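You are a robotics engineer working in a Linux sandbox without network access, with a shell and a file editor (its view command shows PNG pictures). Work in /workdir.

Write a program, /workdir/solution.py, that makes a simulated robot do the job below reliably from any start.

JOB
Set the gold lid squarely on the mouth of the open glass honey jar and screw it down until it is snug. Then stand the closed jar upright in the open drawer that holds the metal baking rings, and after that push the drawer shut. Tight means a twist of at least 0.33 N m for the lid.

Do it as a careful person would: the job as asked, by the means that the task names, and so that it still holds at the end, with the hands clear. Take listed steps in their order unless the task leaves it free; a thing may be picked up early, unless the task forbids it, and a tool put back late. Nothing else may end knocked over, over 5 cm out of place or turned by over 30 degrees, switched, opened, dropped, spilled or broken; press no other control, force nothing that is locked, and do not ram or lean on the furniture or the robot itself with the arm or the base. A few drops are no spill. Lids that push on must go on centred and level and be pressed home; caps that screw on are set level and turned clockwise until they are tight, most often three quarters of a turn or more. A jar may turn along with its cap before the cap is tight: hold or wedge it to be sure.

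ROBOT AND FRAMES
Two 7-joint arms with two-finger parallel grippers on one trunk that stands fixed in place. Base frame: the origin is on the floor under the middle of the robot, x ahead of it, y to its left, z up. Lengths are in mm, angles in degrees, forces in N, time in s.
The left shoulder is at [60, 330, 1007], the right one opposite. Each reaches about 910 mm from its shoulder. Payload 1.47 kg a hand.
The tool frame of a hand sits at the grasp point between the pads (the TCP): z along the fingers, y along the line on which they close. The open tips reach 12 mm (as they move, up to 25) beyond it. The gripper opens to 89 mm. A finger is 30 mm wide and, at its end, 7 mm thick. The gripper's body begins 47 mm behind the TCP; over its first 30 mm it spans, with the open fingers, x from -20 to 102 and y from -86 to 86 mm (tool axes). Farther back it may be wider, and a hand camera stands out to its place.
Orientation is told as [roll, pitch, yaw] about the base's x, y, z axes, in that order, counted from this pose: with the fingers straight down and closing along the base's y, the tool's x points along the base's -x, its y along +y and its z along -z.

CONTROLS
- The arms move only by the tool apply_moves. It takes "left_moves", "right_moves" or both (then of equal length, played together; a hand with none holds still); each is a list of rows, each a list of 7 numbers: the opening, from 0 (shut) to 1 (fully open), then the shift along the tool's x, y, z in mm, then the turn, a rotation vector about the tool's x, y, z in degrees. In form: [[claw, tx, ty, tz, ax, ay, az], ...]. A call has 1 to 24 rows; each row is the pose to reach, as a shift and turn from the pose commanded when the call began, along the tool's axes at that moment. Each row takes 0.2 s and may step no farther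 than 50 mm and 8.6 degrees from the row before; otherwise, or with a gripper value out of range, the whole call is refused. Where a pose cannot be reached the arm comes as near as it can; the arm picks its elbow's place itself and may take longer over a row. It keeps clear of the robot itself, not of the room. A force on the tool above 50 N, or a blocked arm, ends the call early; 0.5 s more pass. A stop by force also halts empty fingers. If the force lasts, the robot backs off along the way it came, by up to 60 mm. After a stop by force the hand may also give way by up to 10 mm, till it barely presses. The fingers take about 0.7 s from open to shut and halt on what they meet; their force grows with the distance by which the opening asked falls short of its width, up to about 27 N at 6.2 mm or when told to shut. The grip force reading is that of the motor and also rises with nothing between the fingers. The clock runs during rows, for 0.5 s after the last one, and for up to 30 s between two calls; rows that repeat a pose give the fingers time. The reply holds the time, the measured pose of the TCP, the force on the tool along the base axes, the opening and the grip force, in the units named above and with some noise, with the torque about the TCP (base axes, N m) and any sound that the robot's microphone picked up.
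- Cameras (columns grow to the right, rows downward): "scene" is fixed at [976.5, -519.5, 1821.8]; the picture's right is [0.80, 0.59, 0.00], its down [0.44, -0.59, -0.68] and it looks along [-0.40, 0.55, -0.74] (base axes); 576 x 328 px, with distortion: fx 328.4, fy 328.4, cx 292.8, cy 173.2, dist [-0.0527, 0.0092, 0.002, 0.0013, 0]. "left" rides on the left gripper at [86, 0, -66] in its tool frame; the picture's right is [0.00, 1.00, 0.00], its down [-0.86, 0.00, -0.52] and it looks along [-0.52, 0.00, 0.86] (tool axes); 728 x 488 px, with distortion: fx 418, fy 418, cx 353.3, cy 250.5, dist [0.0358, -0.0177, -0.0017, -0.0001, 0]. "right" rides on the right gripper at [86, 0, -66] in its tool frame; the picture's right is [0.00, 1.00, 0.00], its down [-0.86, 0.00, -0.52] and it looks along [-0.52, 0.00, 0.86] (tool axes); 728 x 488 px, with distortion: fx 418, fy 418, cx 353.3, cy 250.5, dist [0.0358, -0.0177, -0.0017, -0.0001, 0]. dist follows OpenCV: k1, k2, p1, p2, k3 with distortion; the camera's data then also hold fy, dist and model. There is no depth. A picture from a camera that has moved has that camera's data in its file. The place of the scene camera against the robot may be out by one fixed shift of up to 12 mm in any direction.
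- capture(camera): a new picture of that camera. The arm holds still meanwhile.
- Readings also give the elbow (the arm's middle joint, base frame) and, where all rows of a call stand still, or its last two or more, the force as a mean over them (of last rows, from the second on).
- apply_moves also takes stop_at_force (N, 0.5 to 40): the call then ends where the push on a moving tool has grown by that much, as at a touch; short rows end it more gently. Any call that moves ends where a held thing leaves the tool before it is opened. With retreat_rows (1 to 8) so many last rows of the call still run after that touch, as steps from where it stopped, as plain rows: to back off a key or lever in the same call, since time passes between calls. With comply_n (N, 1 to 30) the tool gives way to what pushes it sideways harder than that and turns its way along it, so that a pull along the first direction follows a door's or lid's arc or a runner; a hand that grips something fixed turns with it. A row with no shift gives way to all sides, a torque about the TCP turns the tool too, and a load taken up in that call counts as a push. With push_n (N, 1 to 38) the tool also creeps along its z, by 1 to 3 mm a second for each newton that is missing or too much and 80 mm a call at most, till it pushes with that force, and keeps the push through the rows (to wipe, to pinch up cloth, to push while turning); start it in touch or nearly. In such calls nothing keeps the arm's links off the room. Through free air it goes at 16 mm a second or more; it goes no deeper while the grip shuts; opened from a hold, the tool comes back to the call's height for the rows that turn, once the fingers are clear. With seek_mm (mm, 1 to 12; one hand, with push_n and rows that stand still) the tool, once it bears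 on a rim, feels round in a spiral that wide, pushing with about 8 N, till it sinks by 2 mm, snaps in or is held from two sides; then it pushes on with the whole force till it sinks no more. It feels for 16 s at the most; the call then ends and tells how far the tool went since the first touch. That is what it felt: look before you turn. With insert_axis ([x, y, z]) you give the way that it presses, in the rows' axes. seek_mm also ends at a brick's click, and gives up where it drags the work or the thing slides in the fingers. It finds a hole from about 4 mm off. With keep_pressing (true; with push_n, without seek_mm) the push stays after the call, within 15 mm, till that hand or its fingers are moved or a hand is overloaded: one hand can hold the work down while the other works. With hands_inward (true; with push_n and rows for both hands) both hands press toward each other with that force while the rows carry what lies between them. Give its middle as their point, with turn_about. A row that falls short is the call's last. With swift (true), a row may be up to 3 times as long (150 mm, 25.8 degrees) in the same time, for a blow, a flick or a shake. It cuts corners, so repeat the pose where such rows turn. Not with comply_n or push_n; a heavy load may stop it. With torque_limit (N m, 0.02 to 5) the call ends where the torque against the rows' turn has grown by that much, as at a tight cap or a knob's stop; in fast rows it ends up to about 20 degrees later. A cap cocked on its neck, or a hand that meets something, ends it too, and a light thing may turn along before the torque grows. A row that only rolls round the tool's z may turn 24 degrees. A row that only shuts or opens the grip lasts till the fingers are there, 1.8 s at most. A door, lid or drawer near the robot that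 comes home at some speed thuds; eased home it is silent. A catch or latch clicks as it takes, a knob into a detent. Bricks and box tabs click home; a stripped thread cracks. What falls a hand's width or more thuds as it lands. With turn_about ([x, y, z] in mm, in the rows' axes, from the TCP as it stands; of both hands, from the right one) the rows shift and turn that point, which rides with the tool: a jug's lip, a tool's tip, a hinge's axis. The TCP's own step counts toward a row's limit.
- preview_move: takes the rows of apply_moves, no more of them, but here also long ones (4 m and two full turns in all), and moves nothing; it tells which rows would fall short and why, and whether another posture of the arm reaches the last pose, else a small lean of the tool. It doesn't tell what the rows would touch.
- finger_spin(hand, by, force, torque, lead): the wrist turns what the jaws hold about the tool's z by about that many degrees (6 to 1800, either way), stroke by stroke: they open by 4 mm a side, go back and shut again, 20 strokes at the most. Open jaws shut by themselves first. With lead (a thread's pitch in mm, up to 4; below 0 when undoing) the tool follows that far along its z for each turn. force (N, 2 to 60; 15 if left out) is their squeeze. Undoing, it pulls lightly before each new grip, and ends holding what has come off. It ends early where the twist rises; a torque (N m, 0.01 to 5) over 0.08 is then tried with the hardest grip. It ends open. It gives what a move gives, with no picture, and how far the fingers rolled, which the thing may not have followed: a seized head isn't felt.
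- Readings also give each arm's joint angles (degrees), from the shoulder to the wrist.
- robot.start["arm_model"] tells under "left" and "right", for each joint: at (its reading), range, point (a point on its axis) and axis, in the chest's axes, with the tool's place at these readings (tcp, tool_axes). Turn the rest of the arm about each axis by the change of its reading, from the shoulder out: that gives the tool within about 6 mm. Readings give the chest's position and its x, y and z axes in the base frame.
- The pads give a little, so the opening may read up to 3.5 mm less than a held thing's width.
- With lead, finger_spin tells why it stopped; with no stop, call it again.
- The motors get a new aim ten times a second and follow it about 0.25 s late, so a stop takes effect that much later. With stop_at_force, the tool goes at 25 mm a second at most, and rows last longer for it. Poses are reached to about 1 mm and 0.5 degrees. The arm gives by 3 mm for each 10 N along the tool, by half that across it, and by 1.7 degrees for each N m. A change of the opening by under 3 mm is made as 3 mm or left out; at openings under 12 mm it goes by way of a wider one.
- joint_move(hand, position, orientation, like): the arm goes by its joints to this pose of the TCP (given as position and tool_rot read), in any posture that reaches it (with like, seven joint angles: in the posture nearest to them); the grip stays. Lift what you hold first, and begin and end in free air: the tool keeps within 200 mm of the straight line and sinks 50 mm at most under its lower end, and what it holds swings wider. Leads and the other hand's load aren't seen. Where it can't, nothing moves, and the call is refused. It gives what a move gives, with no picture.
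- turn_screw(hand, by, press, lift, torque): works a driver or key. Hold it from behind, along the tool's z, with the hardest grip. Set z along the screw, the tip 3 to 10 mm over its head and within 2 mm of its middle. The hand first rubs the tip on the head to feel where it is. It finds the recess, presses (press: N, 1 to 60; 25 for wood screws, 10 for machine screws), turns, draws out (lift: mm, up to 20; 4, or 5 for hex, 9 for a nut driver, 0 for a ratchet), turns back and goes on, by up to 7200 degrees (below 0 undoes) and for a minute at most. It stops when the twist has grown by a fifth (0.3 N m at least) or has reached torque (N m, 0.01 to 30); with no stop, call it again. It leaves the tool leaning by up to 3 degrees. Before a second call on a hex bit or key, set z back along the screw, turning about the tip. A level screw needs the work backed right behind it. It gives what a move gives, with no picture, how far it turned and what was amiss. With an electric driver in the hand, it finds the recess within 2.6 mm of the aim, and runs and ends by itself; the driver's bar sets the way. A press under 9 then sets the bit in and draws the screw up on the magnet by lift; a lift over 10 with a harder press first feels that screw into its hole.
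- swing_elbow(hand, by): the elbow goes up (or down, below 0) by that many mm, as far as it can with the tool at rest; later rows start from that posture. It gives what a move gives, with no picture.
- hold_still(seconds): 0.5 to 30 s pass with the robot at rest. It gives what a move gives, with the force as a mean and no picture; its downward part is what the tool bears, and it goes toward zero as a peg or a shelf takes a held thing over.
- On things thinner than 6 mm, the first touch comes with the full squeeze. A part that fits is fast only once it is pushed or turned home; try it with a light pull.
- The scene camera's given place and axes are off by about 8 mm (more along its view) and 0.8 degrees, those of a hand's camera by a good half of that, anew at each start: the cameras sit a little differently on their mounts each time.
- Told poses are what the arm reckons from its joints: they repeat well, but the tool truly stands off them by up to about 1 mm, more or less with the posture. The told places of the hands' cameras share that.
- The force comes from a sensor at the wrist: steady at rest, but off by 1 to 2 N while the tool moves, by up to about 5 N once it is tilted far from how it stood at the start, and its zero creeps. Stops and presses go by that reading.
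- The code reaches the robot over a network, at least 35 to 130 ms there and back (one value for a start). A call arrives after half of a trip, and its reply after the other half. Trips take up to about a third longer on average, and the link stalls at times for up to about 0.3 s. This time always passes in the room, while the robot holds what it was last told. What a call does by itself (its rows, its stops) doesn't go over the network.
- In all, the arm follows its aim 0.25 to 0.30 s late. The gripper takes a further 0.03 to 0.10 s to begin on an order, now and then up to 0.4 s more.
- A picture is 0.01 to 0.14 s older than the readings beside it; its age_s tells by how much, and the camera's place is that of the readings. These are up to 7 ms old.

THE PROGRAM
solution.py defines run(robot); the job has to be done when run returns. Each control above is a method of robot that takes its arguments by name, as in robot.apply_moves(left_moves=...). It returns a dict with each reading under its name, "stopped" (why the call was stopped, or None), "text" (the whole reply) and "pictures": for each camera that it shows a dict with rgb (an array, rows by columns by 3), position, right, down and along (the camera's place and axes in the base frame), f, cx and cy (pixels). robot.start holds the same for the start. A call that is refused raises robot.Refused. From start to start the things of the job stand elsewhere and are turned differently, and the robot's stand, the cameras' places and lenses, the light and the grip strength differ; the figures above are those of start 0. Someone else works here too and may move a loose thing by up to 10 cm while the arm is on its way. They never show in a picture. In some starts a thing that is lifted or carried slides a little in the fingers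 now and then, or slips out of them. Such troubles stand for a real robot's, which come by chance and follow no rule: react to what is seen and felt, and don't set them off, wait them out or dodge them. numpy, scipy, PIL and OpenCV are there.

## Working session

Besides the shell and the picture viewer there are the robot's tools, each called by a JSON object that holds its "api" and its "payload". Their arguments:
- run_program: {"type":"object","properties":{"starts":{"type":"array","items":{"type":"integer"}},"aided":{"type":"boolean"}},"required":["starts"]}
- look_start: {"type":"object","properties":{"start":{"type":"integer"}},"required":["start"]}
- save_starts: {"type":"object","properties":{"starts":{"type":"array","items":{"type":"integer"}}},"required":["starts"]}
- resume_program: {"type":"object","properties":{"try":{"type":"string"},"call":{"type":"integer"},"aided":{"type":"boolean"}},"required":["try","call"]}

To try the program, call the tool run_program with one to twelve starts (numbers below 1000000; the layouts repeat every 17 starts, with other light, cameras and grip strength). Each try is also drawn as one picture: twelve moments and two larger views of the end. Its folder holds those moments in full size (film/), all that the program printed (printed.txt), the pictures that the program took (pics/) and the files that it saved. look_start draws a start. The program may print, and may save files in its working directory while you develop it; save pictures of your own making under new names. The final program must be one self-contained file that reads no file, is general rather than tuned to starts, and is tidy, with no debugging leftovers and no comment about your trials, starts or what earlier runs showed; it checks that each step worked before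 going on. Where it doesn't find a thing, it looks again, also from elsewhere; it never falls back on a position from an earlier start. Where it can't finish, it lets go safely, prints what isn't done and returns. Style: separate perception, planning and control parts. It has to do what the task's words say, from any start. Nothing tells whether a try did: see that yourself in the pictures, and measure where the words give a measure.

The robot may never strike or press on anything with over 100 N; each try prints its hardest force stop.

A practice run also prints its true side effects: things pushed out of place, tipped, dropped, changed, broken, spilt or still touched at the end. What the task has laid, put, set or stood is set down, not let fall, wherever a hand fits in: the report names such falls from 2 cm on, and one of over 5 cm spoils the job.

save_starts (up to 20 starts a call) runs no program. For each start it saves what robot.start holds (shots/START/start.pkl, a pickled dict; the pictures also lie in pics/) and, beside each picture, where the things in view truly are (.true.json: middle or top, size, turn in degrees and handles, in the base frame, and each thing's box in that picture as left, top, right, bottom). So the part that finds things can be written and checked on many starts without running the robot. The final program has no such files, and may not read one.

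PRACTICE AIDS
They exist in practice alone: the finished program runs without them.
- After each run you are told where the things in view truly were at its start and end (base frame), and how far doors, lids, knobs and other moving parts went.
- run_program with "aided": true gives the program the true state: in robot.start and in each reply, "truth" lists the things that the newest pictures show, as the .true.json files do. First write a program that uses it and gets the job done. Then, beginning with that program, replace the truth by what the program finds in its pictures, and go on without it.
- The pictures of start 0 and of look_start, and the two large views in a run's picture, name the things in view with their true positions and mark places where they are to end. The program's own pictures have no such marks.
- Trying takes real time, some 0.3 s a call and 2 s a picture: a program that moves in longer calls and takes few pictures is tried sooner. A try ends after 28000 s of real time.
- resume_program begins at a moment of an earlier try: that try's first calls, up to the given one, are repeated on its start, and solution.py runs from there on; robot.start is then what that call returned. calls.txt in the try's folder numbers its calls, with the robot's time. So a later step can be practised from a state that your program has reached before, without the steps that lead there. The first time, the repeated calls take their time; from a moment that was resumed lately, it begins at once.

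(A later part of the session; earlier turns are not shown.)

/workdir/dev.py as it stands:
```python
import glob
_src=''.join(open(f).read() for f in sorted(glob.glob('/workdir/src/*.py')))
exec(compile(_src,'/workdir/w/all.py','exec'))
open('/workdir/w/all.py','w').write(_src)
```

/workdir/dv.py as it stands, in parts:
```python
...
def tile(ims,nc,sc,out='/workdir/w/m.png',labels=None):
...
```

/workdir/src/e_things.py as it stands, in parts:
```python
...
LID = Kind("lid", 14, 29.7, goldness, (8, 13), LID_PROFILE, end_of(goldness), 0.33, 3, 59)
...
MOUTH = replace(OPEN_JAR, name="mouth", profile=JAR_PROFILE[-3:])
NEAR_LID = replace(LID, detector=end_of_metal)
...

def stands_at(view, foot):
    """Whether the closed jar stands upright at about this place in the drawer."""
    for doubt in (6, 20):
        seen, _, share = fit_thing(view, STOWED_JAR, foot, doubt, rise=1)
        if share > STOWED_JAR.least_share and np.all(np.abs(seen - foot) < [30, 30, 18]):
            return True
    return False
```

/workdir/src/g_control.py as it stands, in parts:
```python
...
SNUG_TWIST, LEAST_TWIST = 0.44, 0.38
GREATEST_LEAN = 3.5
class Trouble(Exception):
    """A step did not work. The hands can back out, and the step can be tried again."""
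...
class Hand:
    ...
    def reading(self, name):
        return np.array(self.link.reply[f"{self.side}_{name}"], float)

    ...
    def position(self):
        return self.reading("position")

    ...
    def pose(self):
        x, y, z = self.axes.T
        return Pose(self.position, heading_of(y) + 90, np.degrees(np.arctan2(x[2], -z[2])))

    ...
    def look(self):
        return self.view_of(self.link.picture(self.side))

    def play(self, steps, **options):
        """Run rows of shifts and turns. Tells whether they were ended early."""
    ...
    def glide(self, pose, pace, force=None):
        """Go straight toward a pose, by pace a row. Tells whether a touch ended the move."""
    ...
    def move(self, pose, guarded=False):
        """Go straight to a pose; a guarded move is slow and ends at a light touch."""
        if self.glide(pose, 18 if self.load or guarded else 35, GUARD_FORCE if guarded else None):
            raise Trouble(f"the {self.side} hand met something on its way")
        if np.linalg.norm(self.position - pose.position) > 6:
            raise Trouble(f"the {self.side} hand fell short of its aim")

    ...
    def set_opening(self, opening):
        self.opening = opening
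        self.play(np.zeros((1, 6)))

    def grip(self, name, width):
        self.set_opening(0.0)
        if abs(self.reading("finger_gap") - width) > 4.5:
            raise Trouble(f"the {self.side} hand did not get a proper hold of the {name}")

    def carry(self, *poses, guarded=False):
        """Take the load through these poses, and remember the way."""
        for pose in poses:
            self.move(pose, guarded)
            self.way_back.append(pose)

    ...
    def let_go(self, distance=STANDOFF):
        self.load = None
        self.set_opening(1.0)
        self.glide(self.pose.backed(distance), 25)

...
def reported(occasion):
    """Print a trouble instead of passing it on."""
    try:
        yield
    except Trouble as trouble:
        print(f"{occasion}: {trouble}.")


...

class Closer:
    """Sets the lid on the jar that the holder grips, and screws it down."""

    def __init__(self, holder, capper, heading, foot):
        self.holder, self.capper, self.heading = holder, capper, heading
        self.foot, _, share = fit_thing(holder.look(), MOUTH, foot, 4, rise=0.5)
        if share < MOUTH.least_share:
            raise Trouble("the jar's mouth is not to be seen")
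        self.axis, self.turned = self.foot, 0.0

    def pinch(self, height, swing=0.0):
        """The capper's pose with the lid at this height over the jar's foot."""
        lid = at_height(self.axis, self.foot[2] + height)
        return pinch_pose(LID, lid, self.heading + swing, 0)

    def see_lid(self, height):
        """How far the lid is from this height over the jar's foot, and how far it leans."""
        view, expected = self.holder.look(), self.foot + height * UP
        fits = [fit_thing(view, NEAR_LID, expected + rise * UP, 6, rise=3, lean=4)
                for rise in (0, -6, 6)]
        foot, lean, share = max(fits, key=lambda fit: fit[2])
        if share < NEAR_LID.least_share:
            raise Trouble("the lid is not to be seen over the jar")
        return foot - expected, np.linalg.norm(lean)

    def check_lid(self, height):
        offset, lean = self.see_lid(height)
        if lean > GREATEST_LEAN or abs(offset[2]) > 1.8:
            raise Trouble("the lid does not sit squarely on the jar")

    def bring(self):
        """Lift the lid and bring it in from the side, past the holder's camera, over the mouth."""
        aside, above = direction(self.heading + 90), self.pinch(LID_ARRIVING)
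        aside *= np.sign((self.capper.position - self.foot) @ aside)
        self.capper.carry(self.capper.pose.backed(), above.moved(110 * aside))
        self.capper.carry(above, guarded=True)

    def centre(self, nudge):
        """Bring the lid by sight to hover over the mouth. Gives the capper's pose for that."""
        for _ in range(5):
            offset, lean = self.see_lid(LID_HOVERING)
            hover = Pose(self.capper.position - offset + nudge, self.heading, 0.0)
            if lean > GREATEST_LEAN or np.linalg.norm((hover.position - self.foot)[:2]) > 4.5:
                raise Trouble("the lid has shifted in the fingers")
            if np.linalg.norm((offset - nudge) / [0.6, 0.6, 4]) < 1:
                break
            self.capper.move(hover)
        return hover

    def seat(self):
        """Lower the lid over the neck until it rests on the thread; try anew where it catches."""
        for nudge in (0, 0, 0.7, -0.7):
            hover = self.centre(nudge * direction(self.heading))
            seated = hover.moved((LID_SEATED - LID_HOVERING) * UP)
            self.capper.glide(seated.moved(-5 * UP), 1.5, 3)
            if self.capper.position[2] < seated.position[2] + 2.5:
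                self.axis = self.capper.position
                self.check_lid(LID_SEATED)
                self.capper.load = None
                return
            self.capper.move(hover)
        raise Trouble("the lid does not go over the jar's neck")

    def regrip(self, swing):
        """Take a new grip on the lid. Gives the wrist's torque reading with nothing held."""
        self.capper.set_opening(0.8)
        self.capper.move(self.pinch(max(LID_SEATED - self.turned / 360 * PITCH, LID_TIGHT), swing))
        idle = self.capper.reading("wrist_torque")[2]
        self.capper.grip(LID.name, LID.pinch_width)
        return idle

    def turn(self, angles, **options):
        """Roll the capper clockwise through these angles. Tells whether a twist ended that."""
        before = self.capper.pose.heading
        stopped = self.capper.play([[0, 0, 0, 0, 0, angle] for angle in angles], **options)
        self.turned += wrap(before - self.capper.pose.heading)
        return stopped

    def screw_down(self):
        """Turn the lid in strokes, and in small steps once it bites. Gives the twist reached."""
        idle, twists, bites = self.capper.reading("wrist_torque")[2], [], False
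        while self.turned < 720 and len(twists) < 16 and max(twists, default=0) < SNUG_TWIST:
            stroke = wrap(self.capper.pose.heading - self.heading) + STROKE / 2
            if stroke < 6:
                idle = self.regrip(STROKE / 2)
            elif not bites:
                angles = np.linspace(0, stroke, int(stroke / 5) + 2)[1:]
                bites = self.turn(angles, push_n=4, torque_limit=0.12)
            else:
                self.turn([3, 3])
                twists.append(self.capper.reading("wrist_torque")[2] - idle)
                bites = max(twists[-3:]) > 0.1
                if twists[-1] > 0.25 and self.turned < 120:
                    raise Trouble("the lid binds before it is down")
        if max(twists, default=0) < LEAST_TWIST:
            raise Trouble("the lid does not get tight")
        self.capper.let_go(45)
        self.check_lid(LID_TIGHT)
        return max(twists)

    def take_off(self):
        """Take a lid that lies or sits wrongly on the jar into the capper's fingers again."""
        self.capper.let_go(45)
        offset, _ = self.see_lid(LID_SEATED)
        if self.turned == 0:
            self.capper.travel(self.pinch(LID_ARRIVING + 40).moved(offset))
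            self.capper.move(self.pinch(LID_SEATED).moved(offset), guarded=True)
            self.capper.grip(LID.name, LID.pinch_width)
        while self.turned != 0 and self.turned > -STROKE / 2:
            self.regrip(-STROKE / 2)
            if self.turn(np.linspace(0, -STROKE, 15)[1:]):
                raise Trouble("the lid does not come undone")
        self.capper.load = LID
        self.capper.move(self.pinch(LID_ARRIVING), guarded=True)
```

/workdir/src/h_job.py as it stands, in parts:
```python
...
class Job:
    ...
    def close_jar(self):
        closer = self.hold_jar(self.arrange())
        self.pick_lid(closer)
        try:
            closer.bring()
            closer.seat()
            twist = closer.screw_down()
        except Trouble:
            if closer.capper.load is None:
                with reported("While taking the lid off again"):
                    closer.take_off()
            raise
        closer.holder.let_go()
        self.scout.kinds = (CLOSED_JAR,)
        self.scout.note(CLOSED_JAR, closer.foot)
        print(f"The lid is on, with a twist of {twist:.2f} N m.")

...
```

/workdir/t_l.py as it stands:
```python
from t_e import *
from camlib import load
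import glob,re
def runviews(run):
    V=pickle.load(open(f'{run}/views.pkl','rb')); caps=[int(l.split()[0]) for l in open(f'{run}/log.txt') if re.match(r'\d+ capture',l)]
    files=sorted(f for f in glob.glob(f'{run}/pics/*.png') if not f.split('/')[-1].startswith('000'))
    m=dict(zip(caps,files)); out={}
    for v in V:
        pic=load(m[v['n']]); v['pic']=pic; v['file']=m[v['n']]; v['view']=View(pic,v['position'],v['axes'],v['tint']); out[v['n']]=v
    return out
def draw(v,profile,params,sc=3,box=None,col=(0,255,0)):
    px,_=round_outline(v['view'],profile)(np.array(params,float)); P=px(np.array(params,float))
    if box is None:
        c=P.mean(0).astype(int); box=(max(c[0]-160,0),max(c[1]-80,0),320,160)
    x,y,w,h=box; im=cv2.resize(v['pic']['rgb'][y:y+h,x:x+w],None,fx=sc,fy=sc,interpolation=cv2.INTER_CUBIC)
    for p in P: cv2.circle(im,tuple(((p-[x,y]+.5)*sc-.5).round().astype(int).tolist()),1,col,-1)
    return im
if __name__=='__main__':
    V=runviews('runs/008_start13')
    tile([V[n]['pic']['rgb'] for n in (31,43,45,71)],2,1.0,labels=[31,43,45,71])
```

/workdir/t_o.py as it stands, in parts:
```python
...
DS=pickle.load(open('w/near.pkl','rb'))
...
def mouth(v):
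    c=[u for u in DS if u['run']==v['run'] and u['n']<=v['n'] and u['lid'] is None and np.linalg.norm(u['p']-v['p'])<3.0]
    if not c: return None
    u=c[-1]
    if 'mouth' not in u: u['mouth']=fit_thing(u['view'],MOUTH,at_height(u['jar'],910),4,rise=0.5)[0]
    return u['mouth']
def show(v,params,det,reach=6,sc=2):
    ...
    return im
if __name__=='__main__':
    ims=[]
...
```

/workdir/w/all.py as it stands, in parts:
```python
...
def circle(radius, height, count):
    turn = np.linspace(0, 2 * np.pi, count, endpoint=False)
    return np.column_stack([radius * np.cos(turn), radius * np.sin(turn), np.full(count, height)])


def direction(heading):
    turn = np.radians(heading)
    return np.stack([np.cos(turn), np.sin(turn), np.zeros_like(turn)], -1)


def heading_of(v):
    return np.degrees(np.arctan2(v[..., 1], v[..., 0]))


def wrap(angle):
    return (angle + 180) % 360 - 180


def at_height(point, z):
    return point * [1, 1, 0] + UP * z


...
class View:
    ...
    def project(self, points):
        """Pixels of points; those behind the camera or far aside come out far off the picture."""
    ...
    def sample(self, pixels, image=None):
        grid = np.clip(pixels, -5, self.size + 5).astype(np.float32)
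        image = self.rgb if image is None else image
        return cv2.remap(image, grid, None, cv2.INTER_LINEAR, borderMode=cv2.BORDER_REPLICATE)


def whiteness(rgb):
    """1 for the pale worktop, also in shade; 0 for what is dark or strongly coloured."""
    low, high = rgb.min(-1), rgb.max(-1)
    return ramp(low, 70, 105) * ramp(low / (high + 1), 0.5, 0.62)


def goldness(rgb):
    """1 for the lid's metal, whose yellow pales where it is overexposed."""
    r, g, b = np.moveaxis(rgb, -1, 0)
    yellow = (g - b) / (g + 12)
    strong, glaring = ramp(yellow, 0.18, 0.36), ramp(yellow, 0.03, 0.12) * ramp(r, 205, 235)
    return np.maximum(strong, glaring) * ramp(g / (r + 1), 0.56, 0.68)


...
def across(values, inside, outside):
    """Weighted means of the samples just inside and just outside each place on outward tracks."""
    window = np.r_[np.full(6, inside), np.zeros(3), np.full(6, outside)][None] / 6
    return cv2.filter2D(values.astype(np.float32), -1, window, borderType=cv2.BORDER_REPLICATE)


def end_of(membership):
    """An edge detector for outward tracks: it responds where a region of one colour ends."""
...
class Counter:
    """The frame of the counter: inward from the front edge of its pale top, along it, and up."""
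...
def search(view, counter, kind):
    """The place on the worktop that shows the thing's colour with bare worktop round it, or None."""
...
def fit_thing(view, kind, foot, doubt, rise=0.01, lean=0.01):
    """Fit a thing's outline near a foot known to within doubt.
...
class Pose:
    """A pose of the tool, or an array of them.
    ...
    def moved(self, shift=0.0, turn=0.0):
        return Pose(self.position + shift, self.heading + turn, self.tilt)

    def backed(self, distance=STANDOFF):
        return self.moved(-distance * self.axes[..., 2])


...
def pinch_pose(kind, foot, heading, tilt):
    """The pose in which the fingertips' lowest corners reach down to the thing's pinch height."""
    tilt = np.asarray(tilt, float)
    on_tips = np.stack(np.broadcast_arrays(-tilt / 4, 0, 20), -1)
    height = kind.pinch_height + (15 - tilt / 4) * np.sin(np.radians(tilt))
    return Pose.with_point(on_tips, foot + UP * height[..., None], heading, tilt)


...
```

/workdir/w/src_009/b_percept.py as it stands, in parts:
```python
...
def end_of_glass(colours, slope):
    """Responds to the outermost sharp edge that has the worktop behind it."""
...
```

```bash
cd /workdir; cat > t_u.py <<'E'
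from t_r import *
ims=[]
for run,n,h in (('009_start7',70,105),('010_start27',89,102),('010_start21',66,104),('010_start32',96,89)):
    v=[u for u in DS if u['run'].endswith(run) and u['n']==n][0]; m=mouth(v)
    ims.append(show(v,np.r_[m+UP*h+at_height(v['lid']-v['jar'],0),0,0],metal2,20))
tile(ims,2,0.8)
E
python3 t_u.py
```

```text
(no output)
```

View /workdir/w/m.png

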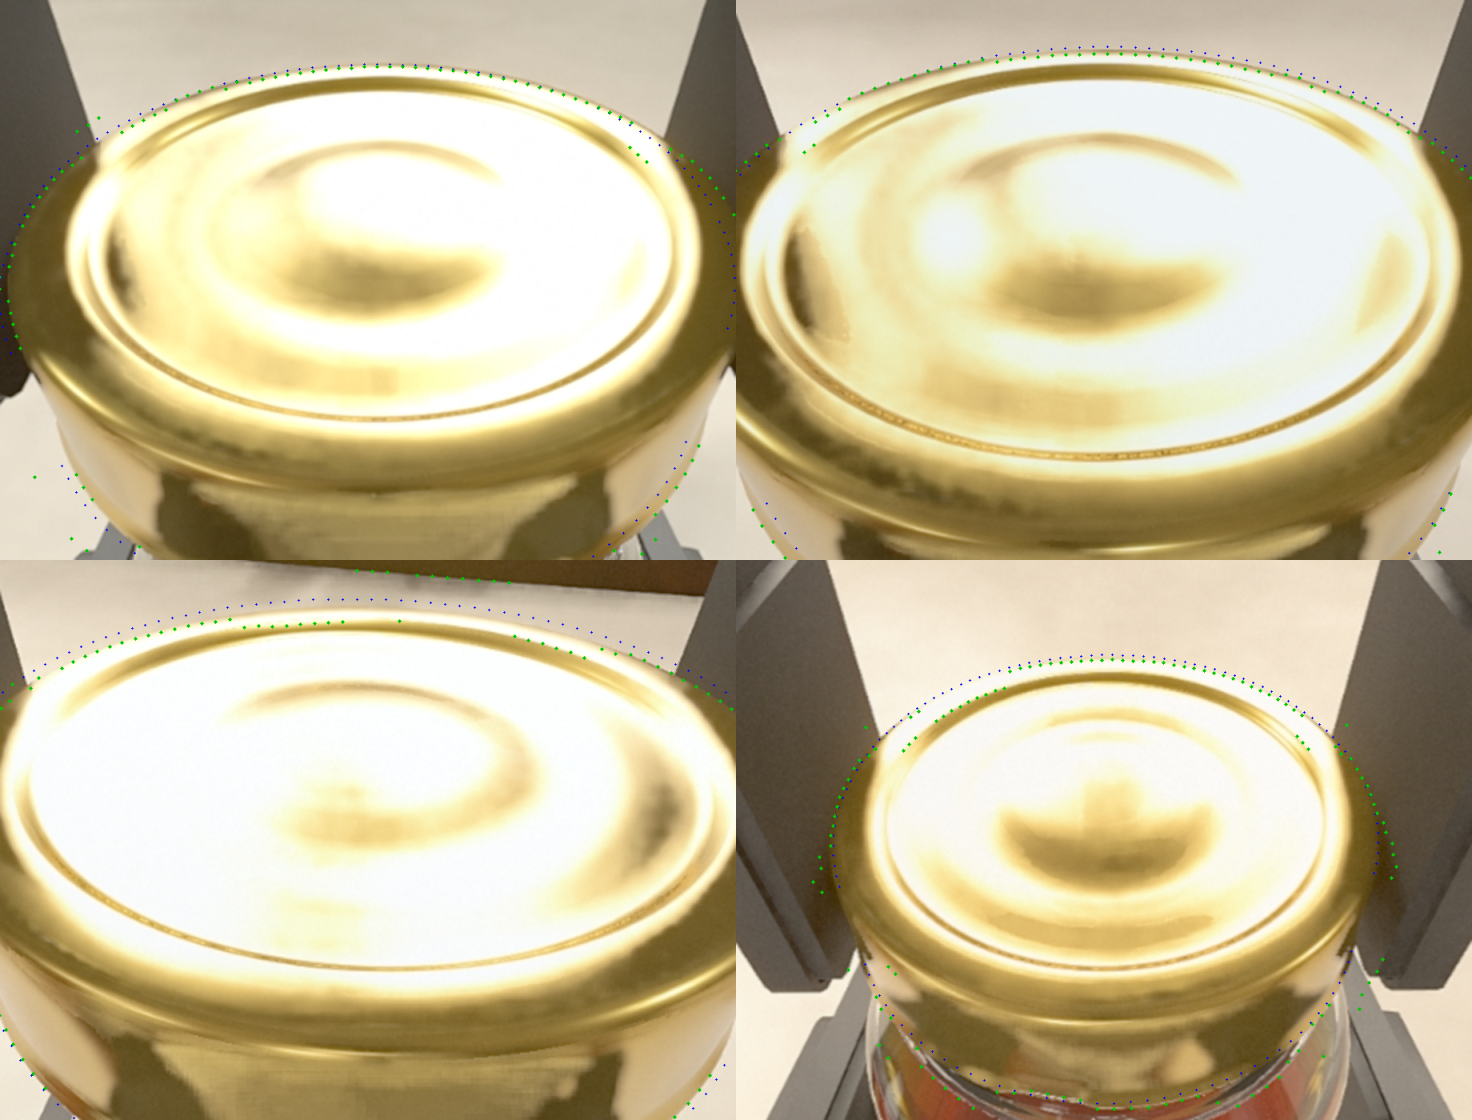

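```bash
cd /workdir; cat > t_r.py <<'E'
from t_o import *
import sys
def mk(th=4,dark=True,dth=2.5):
    def det(colours, slope):
        place = np.arange(slope.shape[1])
        ridge = (slope > th) & (slope >= cv2.dilate(slope, np.ones((1, 3)))) & (across(whiteness(colours), 0, 1) > 0.7)
        rim = slope * ridge * (place == (ridge * place).max(1, keepdims=True))
        before_worktop = whiteness(colours[:, -6:]).mean(1, keepdims=True) > 0.7
        gold = end_of(goldness)(colours, slope)
        if dark:
            level=colours[...,1]
            contrast=100*np.linalg.norm(np.gradient(np.log(colours+15),axis=1),axis=-1)
            shade=contrast*(across(level,1,0)<110)*(across(goldness(colours),1,0)>0.7)*(across(np.log(level+15),1,-1)>0.08)*(contrast>dth)
            gold=np.where(gold.max(1,keepdims=True)>1.5,gold,shade)
        return np.where(before_worktop, rim, gold)
    return det
def evaluate(kind,lean=4,verbose=True):
    R=[]
    for v in DS:
        if v['lid'] is None or v['lid'][2]>1032: continue
        m=mouth(v)
        if m is None: continue
        h=v['lid'][2]-917; nominal=102 if h>95 else 88.8 if h>87.5 else 86
        fits=[fit_thing(v['view'],kind,m+UP*(nominal+r),6,rise=3,lean=lean) for r in (0,-6,6)]
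        f=max(fits,key=lambda f:f[2]); e=f[0]-m-UP*h-at_height(v['lid']-v['jar'],0)
        hd=heading_of(v['R'][:,2]); A=Counter(hd,0).axes
        e=e@A; l=np.r_[f[1],0]@A; v['fit']=f
        R.append([nominal,*e,l[0],l[1],f[2],np.ptp([g[0][2] for g in fits])])
        if verbose and (abs(e[0])>1.5 or abs(e[2])>1.5 or np.hypot(*l[:2])>2.2 or f[2]<0.5): print(' ',v['run'][5:],v['n'],h,e,l[:2],'%.2f'%f[2])
    R=np.array(R)
    for k in (102,88.8,86): r=R[R[:,0]==k]; print(k,len(r),r[:,1:].mean(0),r[:,1:].std(0),'minshare %.2f'%r[:,6].min())
    return R
if __name__=='__main__':
    print('old level'); evaluate(NEAR_LID,0.01)
    for a in ((4,False),(4,True),(3,True)):
        print('new',a); evaluate(replace(NEAR_LID,detector=mk(*a)))
    print('new level'); evaluate(replace(NEAR_LID,detector=mk()),0.01)
E
time python3 t_r.py
```

```text
old level
  010_start21 64 108.0 [ 1.62 -1.2  -1.86] [ 0. -0.] 0.29
  010_start21 66 104.0 [ 0.5   0.07 -0.76] [-0.01  0.02] 0.44
  010_start25 59 103.0 [ 0.97 -0.77  0.1 ] [-0.01  0.03] 0.49
  010_start32 88 112.0 [ 0.23 -0.92 -0.78] [0. 0.] 0.32
  010_start32 90 102.0 [ 0.63 -0.72 -1.79] [0. 0.] 0.40
  010_start32 92 102.0 [ 0.34 -0.91 -1.93] [-0. -0.] 0.35
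  010_start32 94 103.0 [ 0.35 -0.39 -1.3 ] [0. 0.] 0.36
  010_start32 96 89.0 [ 0.72 -0.03 -3.02] [-0. -0.] 0.35
102 52 [ 0.2  -0.25 -0.12 -0.    0.01  0.59  0.92] [0.53 0.49 0.62 0.02 0.01 0.11 2.7 ] minshare 0.29
88.8 18 [-0.04  0.12 -0.41 -0.    0.01  0.58  0.01] [0.5  0.31 0.67 0.   0.   0.08 0.01] minshare 0.35
86 17 [-0.14 -0.05 -0.1   0.    0.01  0.68  0.  ] [0.47 0.48 0.23 0.   0.   0.07 0.  ] minshare 0.53
new (4, False)
  010_start21 64 108.0 [ 0.36 -0.09 -0.35] [-0.23  1.27] 0.45
  010_start32 88 112.0 [-0.58 -0.71  0.53] [0.34 0.06] 0.45
102 52 [ 0.02 -0.18  0.15  0.02  0.43  0.68  2.09] [0.51 0.46 0.4  0.34 0.28 0.08 3.56] minshare 0.45
88.8 18 [-0.25  0.1   0.02  0.07  0.84  0.66  0.02] [0.5  0.34 0.27 0.2  0.27 0.06 0.02] minshare 0.54
86 17 [-0.24 -0.05  0.17  0.09  0.99  0.77  0.01] [0.49 0.48 0.23 0.17 0.27 0.05 0.01] minshare 0.70
new (4, True)
  010_start21 64 108.0 [ 0.39 -0.04 -0.3 ] [-0.18  1.48] 0.47
102 52 [-0.   -0.17  0.18  0.02  0.51  0.73  2.12] [0.52 0.46 0.4  0.33 0.28 0.07 3.19] minshare 0.47
88.8 18 [-0.21  0.12 -0.03  0.    0.74  0.74  0.02] [0.49 0.34 0.24 0.18 0.2  0.05 0.02] minshare 0.62
86 17 [-0.24 -0.04  0.17  0.08  1.    0.78  0.14] [0.49 0.48 0.23 0.17 0.26 0.05 0.34] minshare 0.71
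new (3, True)
  010_start21 64 108.0 [ 0.4  -0.04 -0.32] [-0.23  1.45] 0.37
102 52 [-0.   -0.17  0.18  0.01  0.52  0.71  2.25] [0.52 0.46 0.41 0.33 0.29 0.09 3.6 ] minshare 0.37
88.8 18 [-0.21  0.12 -0.03  0.    0.74  0.74  0.01] [0.49 0.34 0.24 0.17 0.2  0.04 0.02] minshare 0.65
86 17 [-0.25 -0.04  0.17  0.06  0.98  0.77  0.08] [0.49 0.48 0.24 0.18 0.27 0.04 0.27] minshare 0.71
new level
  010_start21 64 108.0 [ 0.53 -0.07 -0.31] [-0.01  0.01] 0.27
  010_start21 66 104.0 [ 0.46  0.13 -0.71] [-0.    0.02] 0.48
  010_start27 85 108.0 [-0.62  0.97  0.53] [-0.02  0.01] 0.50
  010_start31 38 107.0 [-0.91 -0.35  0.32] [0.01 0.03] 0.49
  010_start32 88 112.0 [-0.65 -0.7   0.63] [0.01 0.  ] 0.47
102 52 [ 0.08 -0.19  0.06 -0.    0.02  0.6   1.16] [0.53 0.46 0.41 0.02 0.01 0.09 2.41] minshare 0.27
88.8 18 [-0.11  0.14 -0.25 -0.    0.01  0.67  0.01] [0.46 0.34 0.21 0.01 0.   0.06 0.01] minshare 0.55
86 17 [-0.15 -0.05 -0.1   0.    0.01  0.69  0.01] [0.47 0.48 0.22 0.   0.   0.07 0.  ] minshare 0.53
real	0m51.777s
user	0m51.556s
sys	0m0.372s
```

```bash
cd /workdir; cat > t_w.py <<'E'
from t_o import *
import ast
a=[];b=[]
for v in DS:
    m=mouth(v)
    if m is None or (v['lid'] is not None and v['lid'][2]>1032): continue
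    h=88.8 if v['lid'] is None else v['lid'][2]-917
    pts=m+UP*h+np.concatenate([circle(27,z,24) for z in (3,7,11)])
    g=goldness(v['view'].sample(v['view'].project(pts)[None])).mean()
    (b if v['lid'] is None else a).append(g)
print('lid',np.sort(a)[:8],'open',np.sort(b)[-6:])
for run in sorted(glob.glob('runs/010_start*')+glob.glob('runs/009_start*')):
    L=open(run+'/log.txt').read().split('\n'); seq={'honey jar':[],'lid':[]}; mo=None; d=None
    for l in L:
        mm=re.match(r'(\d+) capture \w+ (\[.*\])',l)
        if mm:
            for t in ast.literal_eval(mm[2]):
                s=seq[t[0]]
                if t[1][2]<960 and (not s or np.linalg.norm(np.array(s[-1][1:])-t[1])>4): s.append((int(mm[1]),*map(int,t[1])))
        if l.startswith('## fit mouth'): mo=np.array(re.search(r'\[(.*?)\]',l)[1].split(),float)
        if "'stop_at_force': 3.0" in l and mo is not None:
            p=np.array(re.search(r'p\[(.*?)\]',l)[1].split(','),float); yaw=float(re.search(r' r\[(.*?)\]',l)[1].split(',')[2])
            d=(p-mo)@Counter(yaw+180,0).axes
    print(run[5:],d,seq['honey jar'],seq['lid'])
E
python3 t_w.py
```

```text
lid [0.54 0.57 0.57 0.58 0.58 0.59 0.62 0.63] open [0.01 0.01 0.01 0.01 0.01 0.01]
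009_start0 None [(3, 646, 410, 958), (28, 406, 368, 958), (100, 604, -55, 787), (118, 752, 94, 787)] [(7, 608, 283, 917), (100, 604, -55, 832), (118, 752, 94, 832)]
009_start1 None [(3, 560, -130, 958), (39, 596, -300, 958), (121, 600, -295, 958), (137, 443, -336, 787), (154, 648, -336, 787)] [(6, 680, -80, 917), (54, 595, -20, 917), (137, 443, -336, 832), (154, 648, -336, 832)]
009_start11 None [(3, 682, 253, 958), (34, 600, 175, 958), (107, 544, 11, 787), (124, 690, 157, 787)] [(3, 537, 354, 917), (107, 544, 11, 832), (124, 690, 157, 832)]
009_start2 None [(3, 509, 298, 958), (34, 617, 224, 958), (112, 540, 81, 787), (131, 686, 227, 787)] [(3, 537, 424, 917), (112, 540, 81, 832), (131, 686, 227, 832)]
009_start3 None [(3, 587, 241, 958), (27, 424, 423, 958), (168, 620, 2, 787), (187, 765, 148, 787)] [(3, 608, 354, 917), (168, 620, 2, 832), (187, 765, 148, 832)]
009_start5 None [(3, 735, 380, 958), (27, 495, 350, 958), (98, 691, -66, 787), (116, 835, 78, 787)] [(6, 679, 283, 917), (98, 691, -66, 832), (116, 835, 78, 832)]
009_start7 None [(3, 712, 210, 958), (50, 598, 172, 958), (120, 549, 3, 787), (137, 695, 149, 787)] [(3, 537, 354, 917), (120, 549, 3, 832), (137, 695, 149, 832)]
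009_start9 None [(3, 727, 38, 958), (28, 696, 56, 958), (47, 425, 351, 958), (123, 428, 366, 958), (140, 435, 347, 958), (159, 598, -61, 787), (177, 743, 84, 787)] [(7, 608, 283, 917), (159, 598, -61, 832), (177, 743, 84, 832)]
010_start18 [ -0.29  -0.8  111.1 ] [(3, 560, -130, 958), (28, 597, -302, 958), (114, 442, -336, 787), (129, 646, -336, 787)] [(6, 680, -80, 917), (44, 596, -20, 917), (114, 442, -336, 832), (129, 646, -336, 832)]
010_start21 [  0.55  -0.61 110.9 ] [(3, 737, 238, 958), (44, 422, 353, 958), (117, 613, -58, 787), (133, 756, 85, 787)] [(7, 608, 283, 917), (117, 613, -58, 832), (133, 756, 85, 832)]
010_start23 [ -0.76  -0.66 111.5 ] [(3, 591, 286, 958), (49, 599, 176, 958), (120, 528, 10, 787), (135, 676, 158, 787)] [(7, 537, 354, 917), (120, 528, 10, 832), (135, 676, 158, 832)]
010_start25 [ -0.86   0.24 111.5 ] [(3, 655, 200, 958), (108, 671, 195, 958), (127, 551, 4, 787), (143, 698, 151, 787)] [(3, 537, 354, 917), (127, 551, 4, 832), (143, 698, 151, 832)]
010_start27 [ -0.78   0.19 111.3 ] [(3, 801, 114, 958), (28, 599, 174, 958), (139, 543, 10, 787), (154, 686, 153, 787)] [(3, 537, 354, 917), (139, 543, 10, 832), (154, 686, 153, 832)]
010_start29 [  0.45  -0.69 113.1 ] [(3, 755, 229, 958), (31, 598, 174, 958), (102, 542, 10, 787), (117, 686, 155, 787)] [(3, 537, 354, 917), (102, 542, 10, 832), (117, 686, 155, 832)]
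010_start31 [  0.33  -0.39 112.1 ] [(3, 634, 132, 958), (89, 549, 3, 787), (104, 693, 148, 787)] [(3, 537, 354, 917), (89, 549, 3, 832), (104, 693, 148, 832)]
010_start32 [ -0.1    1.88 107.6 ] [(3, 718, 100, 958), (32, 422, 348, 958)] [(7, 608, 283, 917), (66, 602, 284, 917)]
010_start33 [ -0.13   0.04 111.4 ] [(3, 735, 212, 958), (31, 417, 354, 958), (104, 598, -61, 787), (120, 747, 87, 787)] [(7, 608, 283, 917), (104, 598, -61, 832), (120, 747, 87, 832)]
```

```bash
cd /workdir; cp -r src w/src_010; python3 - <<'E'
import re
def sub(f,a,b):
    s=open(f).read(); assert s.count(a)==1,(f,a,s.count(a)); open(f,'w').write(s.replace(a,b))
sub('src/b_percept.py','''    before_worktop = whiteness(colours[:, -6:]).mean(1, keepdims=True) > 0.7
    return np.where(before_worktop, end_of_glass(colours, slope), end_of(goldness)(colours, slope))
''','''    white, place = whiteness(colours), np.arange(slope.shape[1])
    peaks = (slope > 4) & (slope >= cv2.dilate(slope, np.ones((1, 3)))) & (across(white, 0, 1) > 0.7)
    rim = slope * peaks * (place == (peaks * place).max(1, keepdims=True))
    before_worktop = white[:, -6:].mean(1, keepdims=True) > 0.7
    return np.where(before_worktop, rim, end_of(goldness)(colours, slope))
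''')
sub('src/e_things.py','''def stands_at(view, foot):''','''def shows_gold(view, foot):
    """Whether the lid's colour shows where a lid with this foot would have its rim."""
    rim = foot + np.stack([circle(27, height, 24) for height in (3, 7, 11)])
    return goldness(view.sample(view.project(rim))).mean() > 0.25


def stands_at(view, foot):''')
s=open('src/g_control.py').read()
s=s[:s.index('class Closer:')]+'''class Closer:
    """Sets the lid on the jar that the holder grips, and screws it down."""

    def __init__(self, holder, capper, heading, foot):
        self.holder, self.capper, self.heading = holder, capper, heading
        self.foot, _, share = fit_thing(holder.look(), MOUTH, foot, 4, rise=0.5)
        if share < MOUTH.least_share:
            raise Trouble("the jar's mouth is not to be seen")
        self.axis, self.turned = self.foot, 0.0

    def pinch(self, height, swing=0.0):
        """The capper's pose with the lid at this height over the jar's foot."""
        lid = at_height(self.axis, self.foot[2] + height)
        return pinch_pose(LID, lid, self.heading + swing, 0)

    def see_lid(self, height):
        """How far the lid is from this height over the jar's foot, and how far it leans."""
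        view, expected = self.holder.look(), self.foot + height * UP
        fits = [fit_thing(view, NEAR_LID, expected + rise * UP, 6, rise=3, lean=4)
                for rise in (0, -6, 6, 12)]
        foot, lean, share = max(fits, key=lambda fit: fit[2])
        if share < NEAR_LID.least_share or not shows_gold(view, foot):
            raise Trouble("the lid is not to be seen over the jar")
        return foot - expected, np.linalg.norm(lean)

    def check_lid(self, height):
        offset, lean = self.see_lid(height)
        if lean > GREATEST_LEAN or abs(offset[2]) > 1.8:
            raise Trouble("the lid does not sit squarely on the jar")

    def bring(self):
        """Lift the lid and bring it in from the side, past the holder's camera, over the mouth."""
        aside, above = direction(self.heading + 90), self.pinch(LID_ARRIVING)
        aside *= np.sign((self.capper.position - self.foot) @ aside)
        self.capper.carry(self.capper.pose.backed(), above.moved(110 * aside))
        self.capper.carry(above, guarded=True)

    def centre(self, nudge):
        """Bring the lid by sight to hover over the mouth. Gives the capper's pose for that."""
        for _ in range(5):
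            offset, lean = self.see_lid(LID_HOVERING)
            hover = Pose(self.capper.position - offset + nudge, self.heading, 0.0)
            slide = hover.position - self.pinch(LID_HOVERING).position
            if lean > GREATEST_LEAN or np.any(np.abs(slide) > [6, 6, 9]):
                raise Trouble("the lid has shifted in the fingers")
            if np.linalg.norm((offset - nudge) / [0.6, 0.6, 4]) < 1:
                break
            self.capper.move(hover)
        return hover

    def seat(self):
        """Lower the lid over the neck until it rests on the thread; try anew where it catches."""
        forward = direction(self.heading)
        for nudge in (0, 0, 0.7, -0.7):
            hover = self.centre(nudge * forward)
            seated = hover.moved((LID_SEATED - LID_HOVERING) * UP)
            self.capper.glide(seated.moved(-5 * UP), 1.5, 3)
            if self.capper.position[2] < seated.position[2] + 2.5:
                slide = (self.capper.position - self.foot) @ forward
                self.axis = self.capper.position - (slide - np.clip(slide, -1, 1)) * forward
                self.capper.load, self.turned = None, 0.0
                return self.check_lid(LID_SEATED)
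            self.capper.move(hover)
        raise Trouble("the lid does not go over the jar's neck")

    def regrip(self, swing):
        """Take a new grip on the lid. Gives the wrist's torque reading with nothing held."""
        height = np.clip(LID_SEATED - self.turned / 360 * PITCH, LID_TIGHT, LID_SEATED)
        self.capper.set_opening(0.8)
        self.capper.move(self.pinch(height, swing))
        idle = self.capper.reading("wrist_torque")[2]
        self.capper.grip(LID.name, LID.pinch_width)
        return idle

    def turn(self, angles, **options):
        """Roll the capper clockwise through these angles. Tells whether a twist ended that."""
        before = self.capper.pose.heading
        stopped = self.capper.play([[0, 0, 0, 0, 0, angle] for angle in angles], **options)
        self.turned += wrap(before - self.capper.pose.heading)
        return stopped

    def screw_down(self):
        """Turn the lid in strokes, and in small steps once it bites. Gives the twist reached."""
        idle, twists, bites = self.regrip(STROKE / 2), [], False
        while self.turned < 720 and len(twists) < 16 and max(twists, default=0) < SNUG_TWIST:
            stroke = wrap(self.capper.pose.heading - self.heading) + STROKE / 2
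            if stroke < 6:
                idle = self.regrip(STROKE / 2)
            elif not bites:
                angles = np.linspace(0, stroke, int(stroke / 5) + 2)[1:]
                bites = self.turn(angles, push_n=4, torque_limit=0.12)
            else:
                self.turn([3, 3])
                twists.append(self.capper.reading("wrist_torque")[2] - idle)
                bites = max(twists[-3:]) > 0.1
                if twists[-1] > 0.25 and self.turned < 120:
                    raise Trouble("the lid binds before it is down")
        if max(twists, default=0) < LEAST_TWIST:
            raise Trouble("the lid does not get tight")
        self.capper.let_go(45)
        self.check_lid(LID_TIGHT)
        return max(twists)

    def take_off(self):
        """Take a lid that lies or sits wrongly on the jar into the capper's fingers again."""
        self.capper.let_go(45)
        self.capper.move(self.pinch(LID_SEATED + 45))
        offset, _ = self.see_lid(LID_SEATED)
        if self.turned <= 0 and offset[2] > 2.5:
            self.capper.move(self.pinch(LID_SEATED).moved(offset), guarded=True)
            self.capper.grip(LID.name, LID.pinch_width)
        else:
            for _ in range(int(max(self.turned, 0) / STROKE + 1.5)):
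                self.regrip(-STROKE / 2)
                self.turn(np.linspace(0, -STROKE, 15)[1:])
        self.capper.move(self.capper.pose.backed(LID_ARRIVING - LID_SEATED), guarded=True)
        self.capper.load = LID
        self.capper.move(self.pinch(LID_ARRIVING))

    def close(self):
        """Close the jar, beginning anew where the lid ends up wrongly on it. Gives the twist."""
        for fetch in (self.bring, self.take_off, self.take_off, self.take_off):
            with reported("Trouble with the lid"):
                fetch()
                self.seat()
                return self.screw_down()
            if self.capper.load or not shows_gold(self.holder.look(), self.foot + LID_SEATED * UP):
                break
        raise Trouble("the jar is not closed yet")
'''
open('src/g_control.py','w').write(s)
sub('src/h_job.py','''        try:
            closer.bring()
            closer.seat()
            twist = closer.screw_down()
        except Trouble:
            if closer.capper.load is None:
                with reported("While taking the lid off again"):
                    closer.take_off()
            raise
''','''        twist = closer.close()
''')
E
python3 -c "import dev"; awk 'length>100{print FILENAME":"FNR": "$0}' src/*.py
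```

```text
src/b_percept.py:109:     peaks = (slope > 4) & (slope >= cv2.dilate(slope, np.ones((1, 3)))) & (across(white, 0, 1) > 0.7)
src/c_calib.py:4:     """Place and axes of a hand's camera in the tool frame, given its shift and turn on the mount."""
src/d_find.py:36:     inward *= np.sign(((view.on_level(view.rays(pixels + uphill), WORKTOP) - points) * inward).sum(1))[:, None]
src/d_find.py:56:     dx, dy, x, y = cv2.fitLine(inliers[:, :2].astype(np.float32), cv2.DIST_WELSCH, 2, 0.01, 0.001)[:, 0]
src/e_things.py:28:     """The place on the worktop that shows the thing's colour with bare worktop round it, or None."""
src/f_plan.py:39:         shape = np.broadcast_shapes(self.position.shape[:-1], np.shape(self.heading), np.shape(self.tilt))
src/f_plan.py:63:         panel = ((drawer.front - PANEL_THICKNESS, right - 20, 680), (drawer.front, left + 20, PANEL_TOP))
src/f_plan.py:64:         return replace(self, boxes=self.boxes + (panel, ((drawer.front, right, 700), (0, left, DRAWER_RIM))))
src/f_plan.py:76:         gaps = [np.linalg.norm(local - np.clip(local, low, high), axis=-1) for low, high in self.boxes]
src/f_plan.py:85:                            (0, 0, -185, 45), (0, 0, -240, 45), (-37, 0, -95, 19), (-37, 0, -110, 19),
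src/f_plan.py:119:             rotation = rotation @ (np.eye(3) + np.sin(turn[:, j]) * k + (1 - np.cos(turn[:, j])) * (k @ k))
src/f_plan.py:121:         return rotation @ self.tcp + shift, rotation @ self.tool, np.stack(points, 1), np.stack(hinges, 1)
src/f_plan.py:147:         return np.concatenate([hand, forearm], 1), np.r_[self.HAND_BALLS[:, 3], np.linspace(48, 70, 6)]
src/f_plan.py:153:         excess = np.maximum(np.linalg.norm(wrist, axis=-1, keepdims=True) - 480 - np.asarray(pose.tilt)[..., None], 0)
src/f_plan.py:162:             tried = np.linalg.norm(pose.backed(247).position - self.shoulder, axis=-1) < self.length + 80
src/f_plan.py:168:                 stretch = np.linalg.norm(centres[:, len(self.HAND_BALLS)] - self.shoulder, axis=1) / self.length
src/f_plan.py:171:                 cost = (2 * ramp(stretch, 0.88, 0.985) + ramp(-play, -35, -6) + 2 * ramp(-clearance, -35, -4)
src/f_plan.py:173:                 strain[tried] = np.where((miss < 2) & (stretch < 0.985) & (play > 6) & (clearance > 4), cost, np.inf)
src/f_plan.py:240:                 carries.append(Carry(side, pick, place, goal, pick_cost + place_cost + abs(tilt - 25) / 30))
src/f_plan.py:263:     """Plan the carry of the closed jar to a roomy place in the drawer, clear of the counter's edge."""
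src/f_plan.py:292:     feet = room.counter.grid(np.arange(60, 200, 30), np.arange(-900, 900, 25), WORKTOP).reshape(-1, 3)
src/f_plan.py:302:                  + arms[capper].strain(room, grip.backed(50), grip.moved(turn=STROKE / 2), grip.moved(turn=-STROKE / 2))
src/f_plan.py:307:                     for index, (cost, heading) in enumerate(zip(costs, headings)) if np.isfinite(cost.min())]
src/f_plan.py:318:     goals = room.counter.grid(np.arange(60, 200, 40), np.arange(-900, 900, 40), WORKTOP).reshape(-1, 3)
src/f_plan.py:331:     contacts = room.counter.grid([drawer.front - PANEL_THICKNESS], drawer.middle + offsets.ravel(), PANEL_TOP - 25)
src/f_plan.py:332:     poses = Pose.with_point((14, 0, 25), contacts[0, :, None, None], room.counter.heading + turns, tilts)
```

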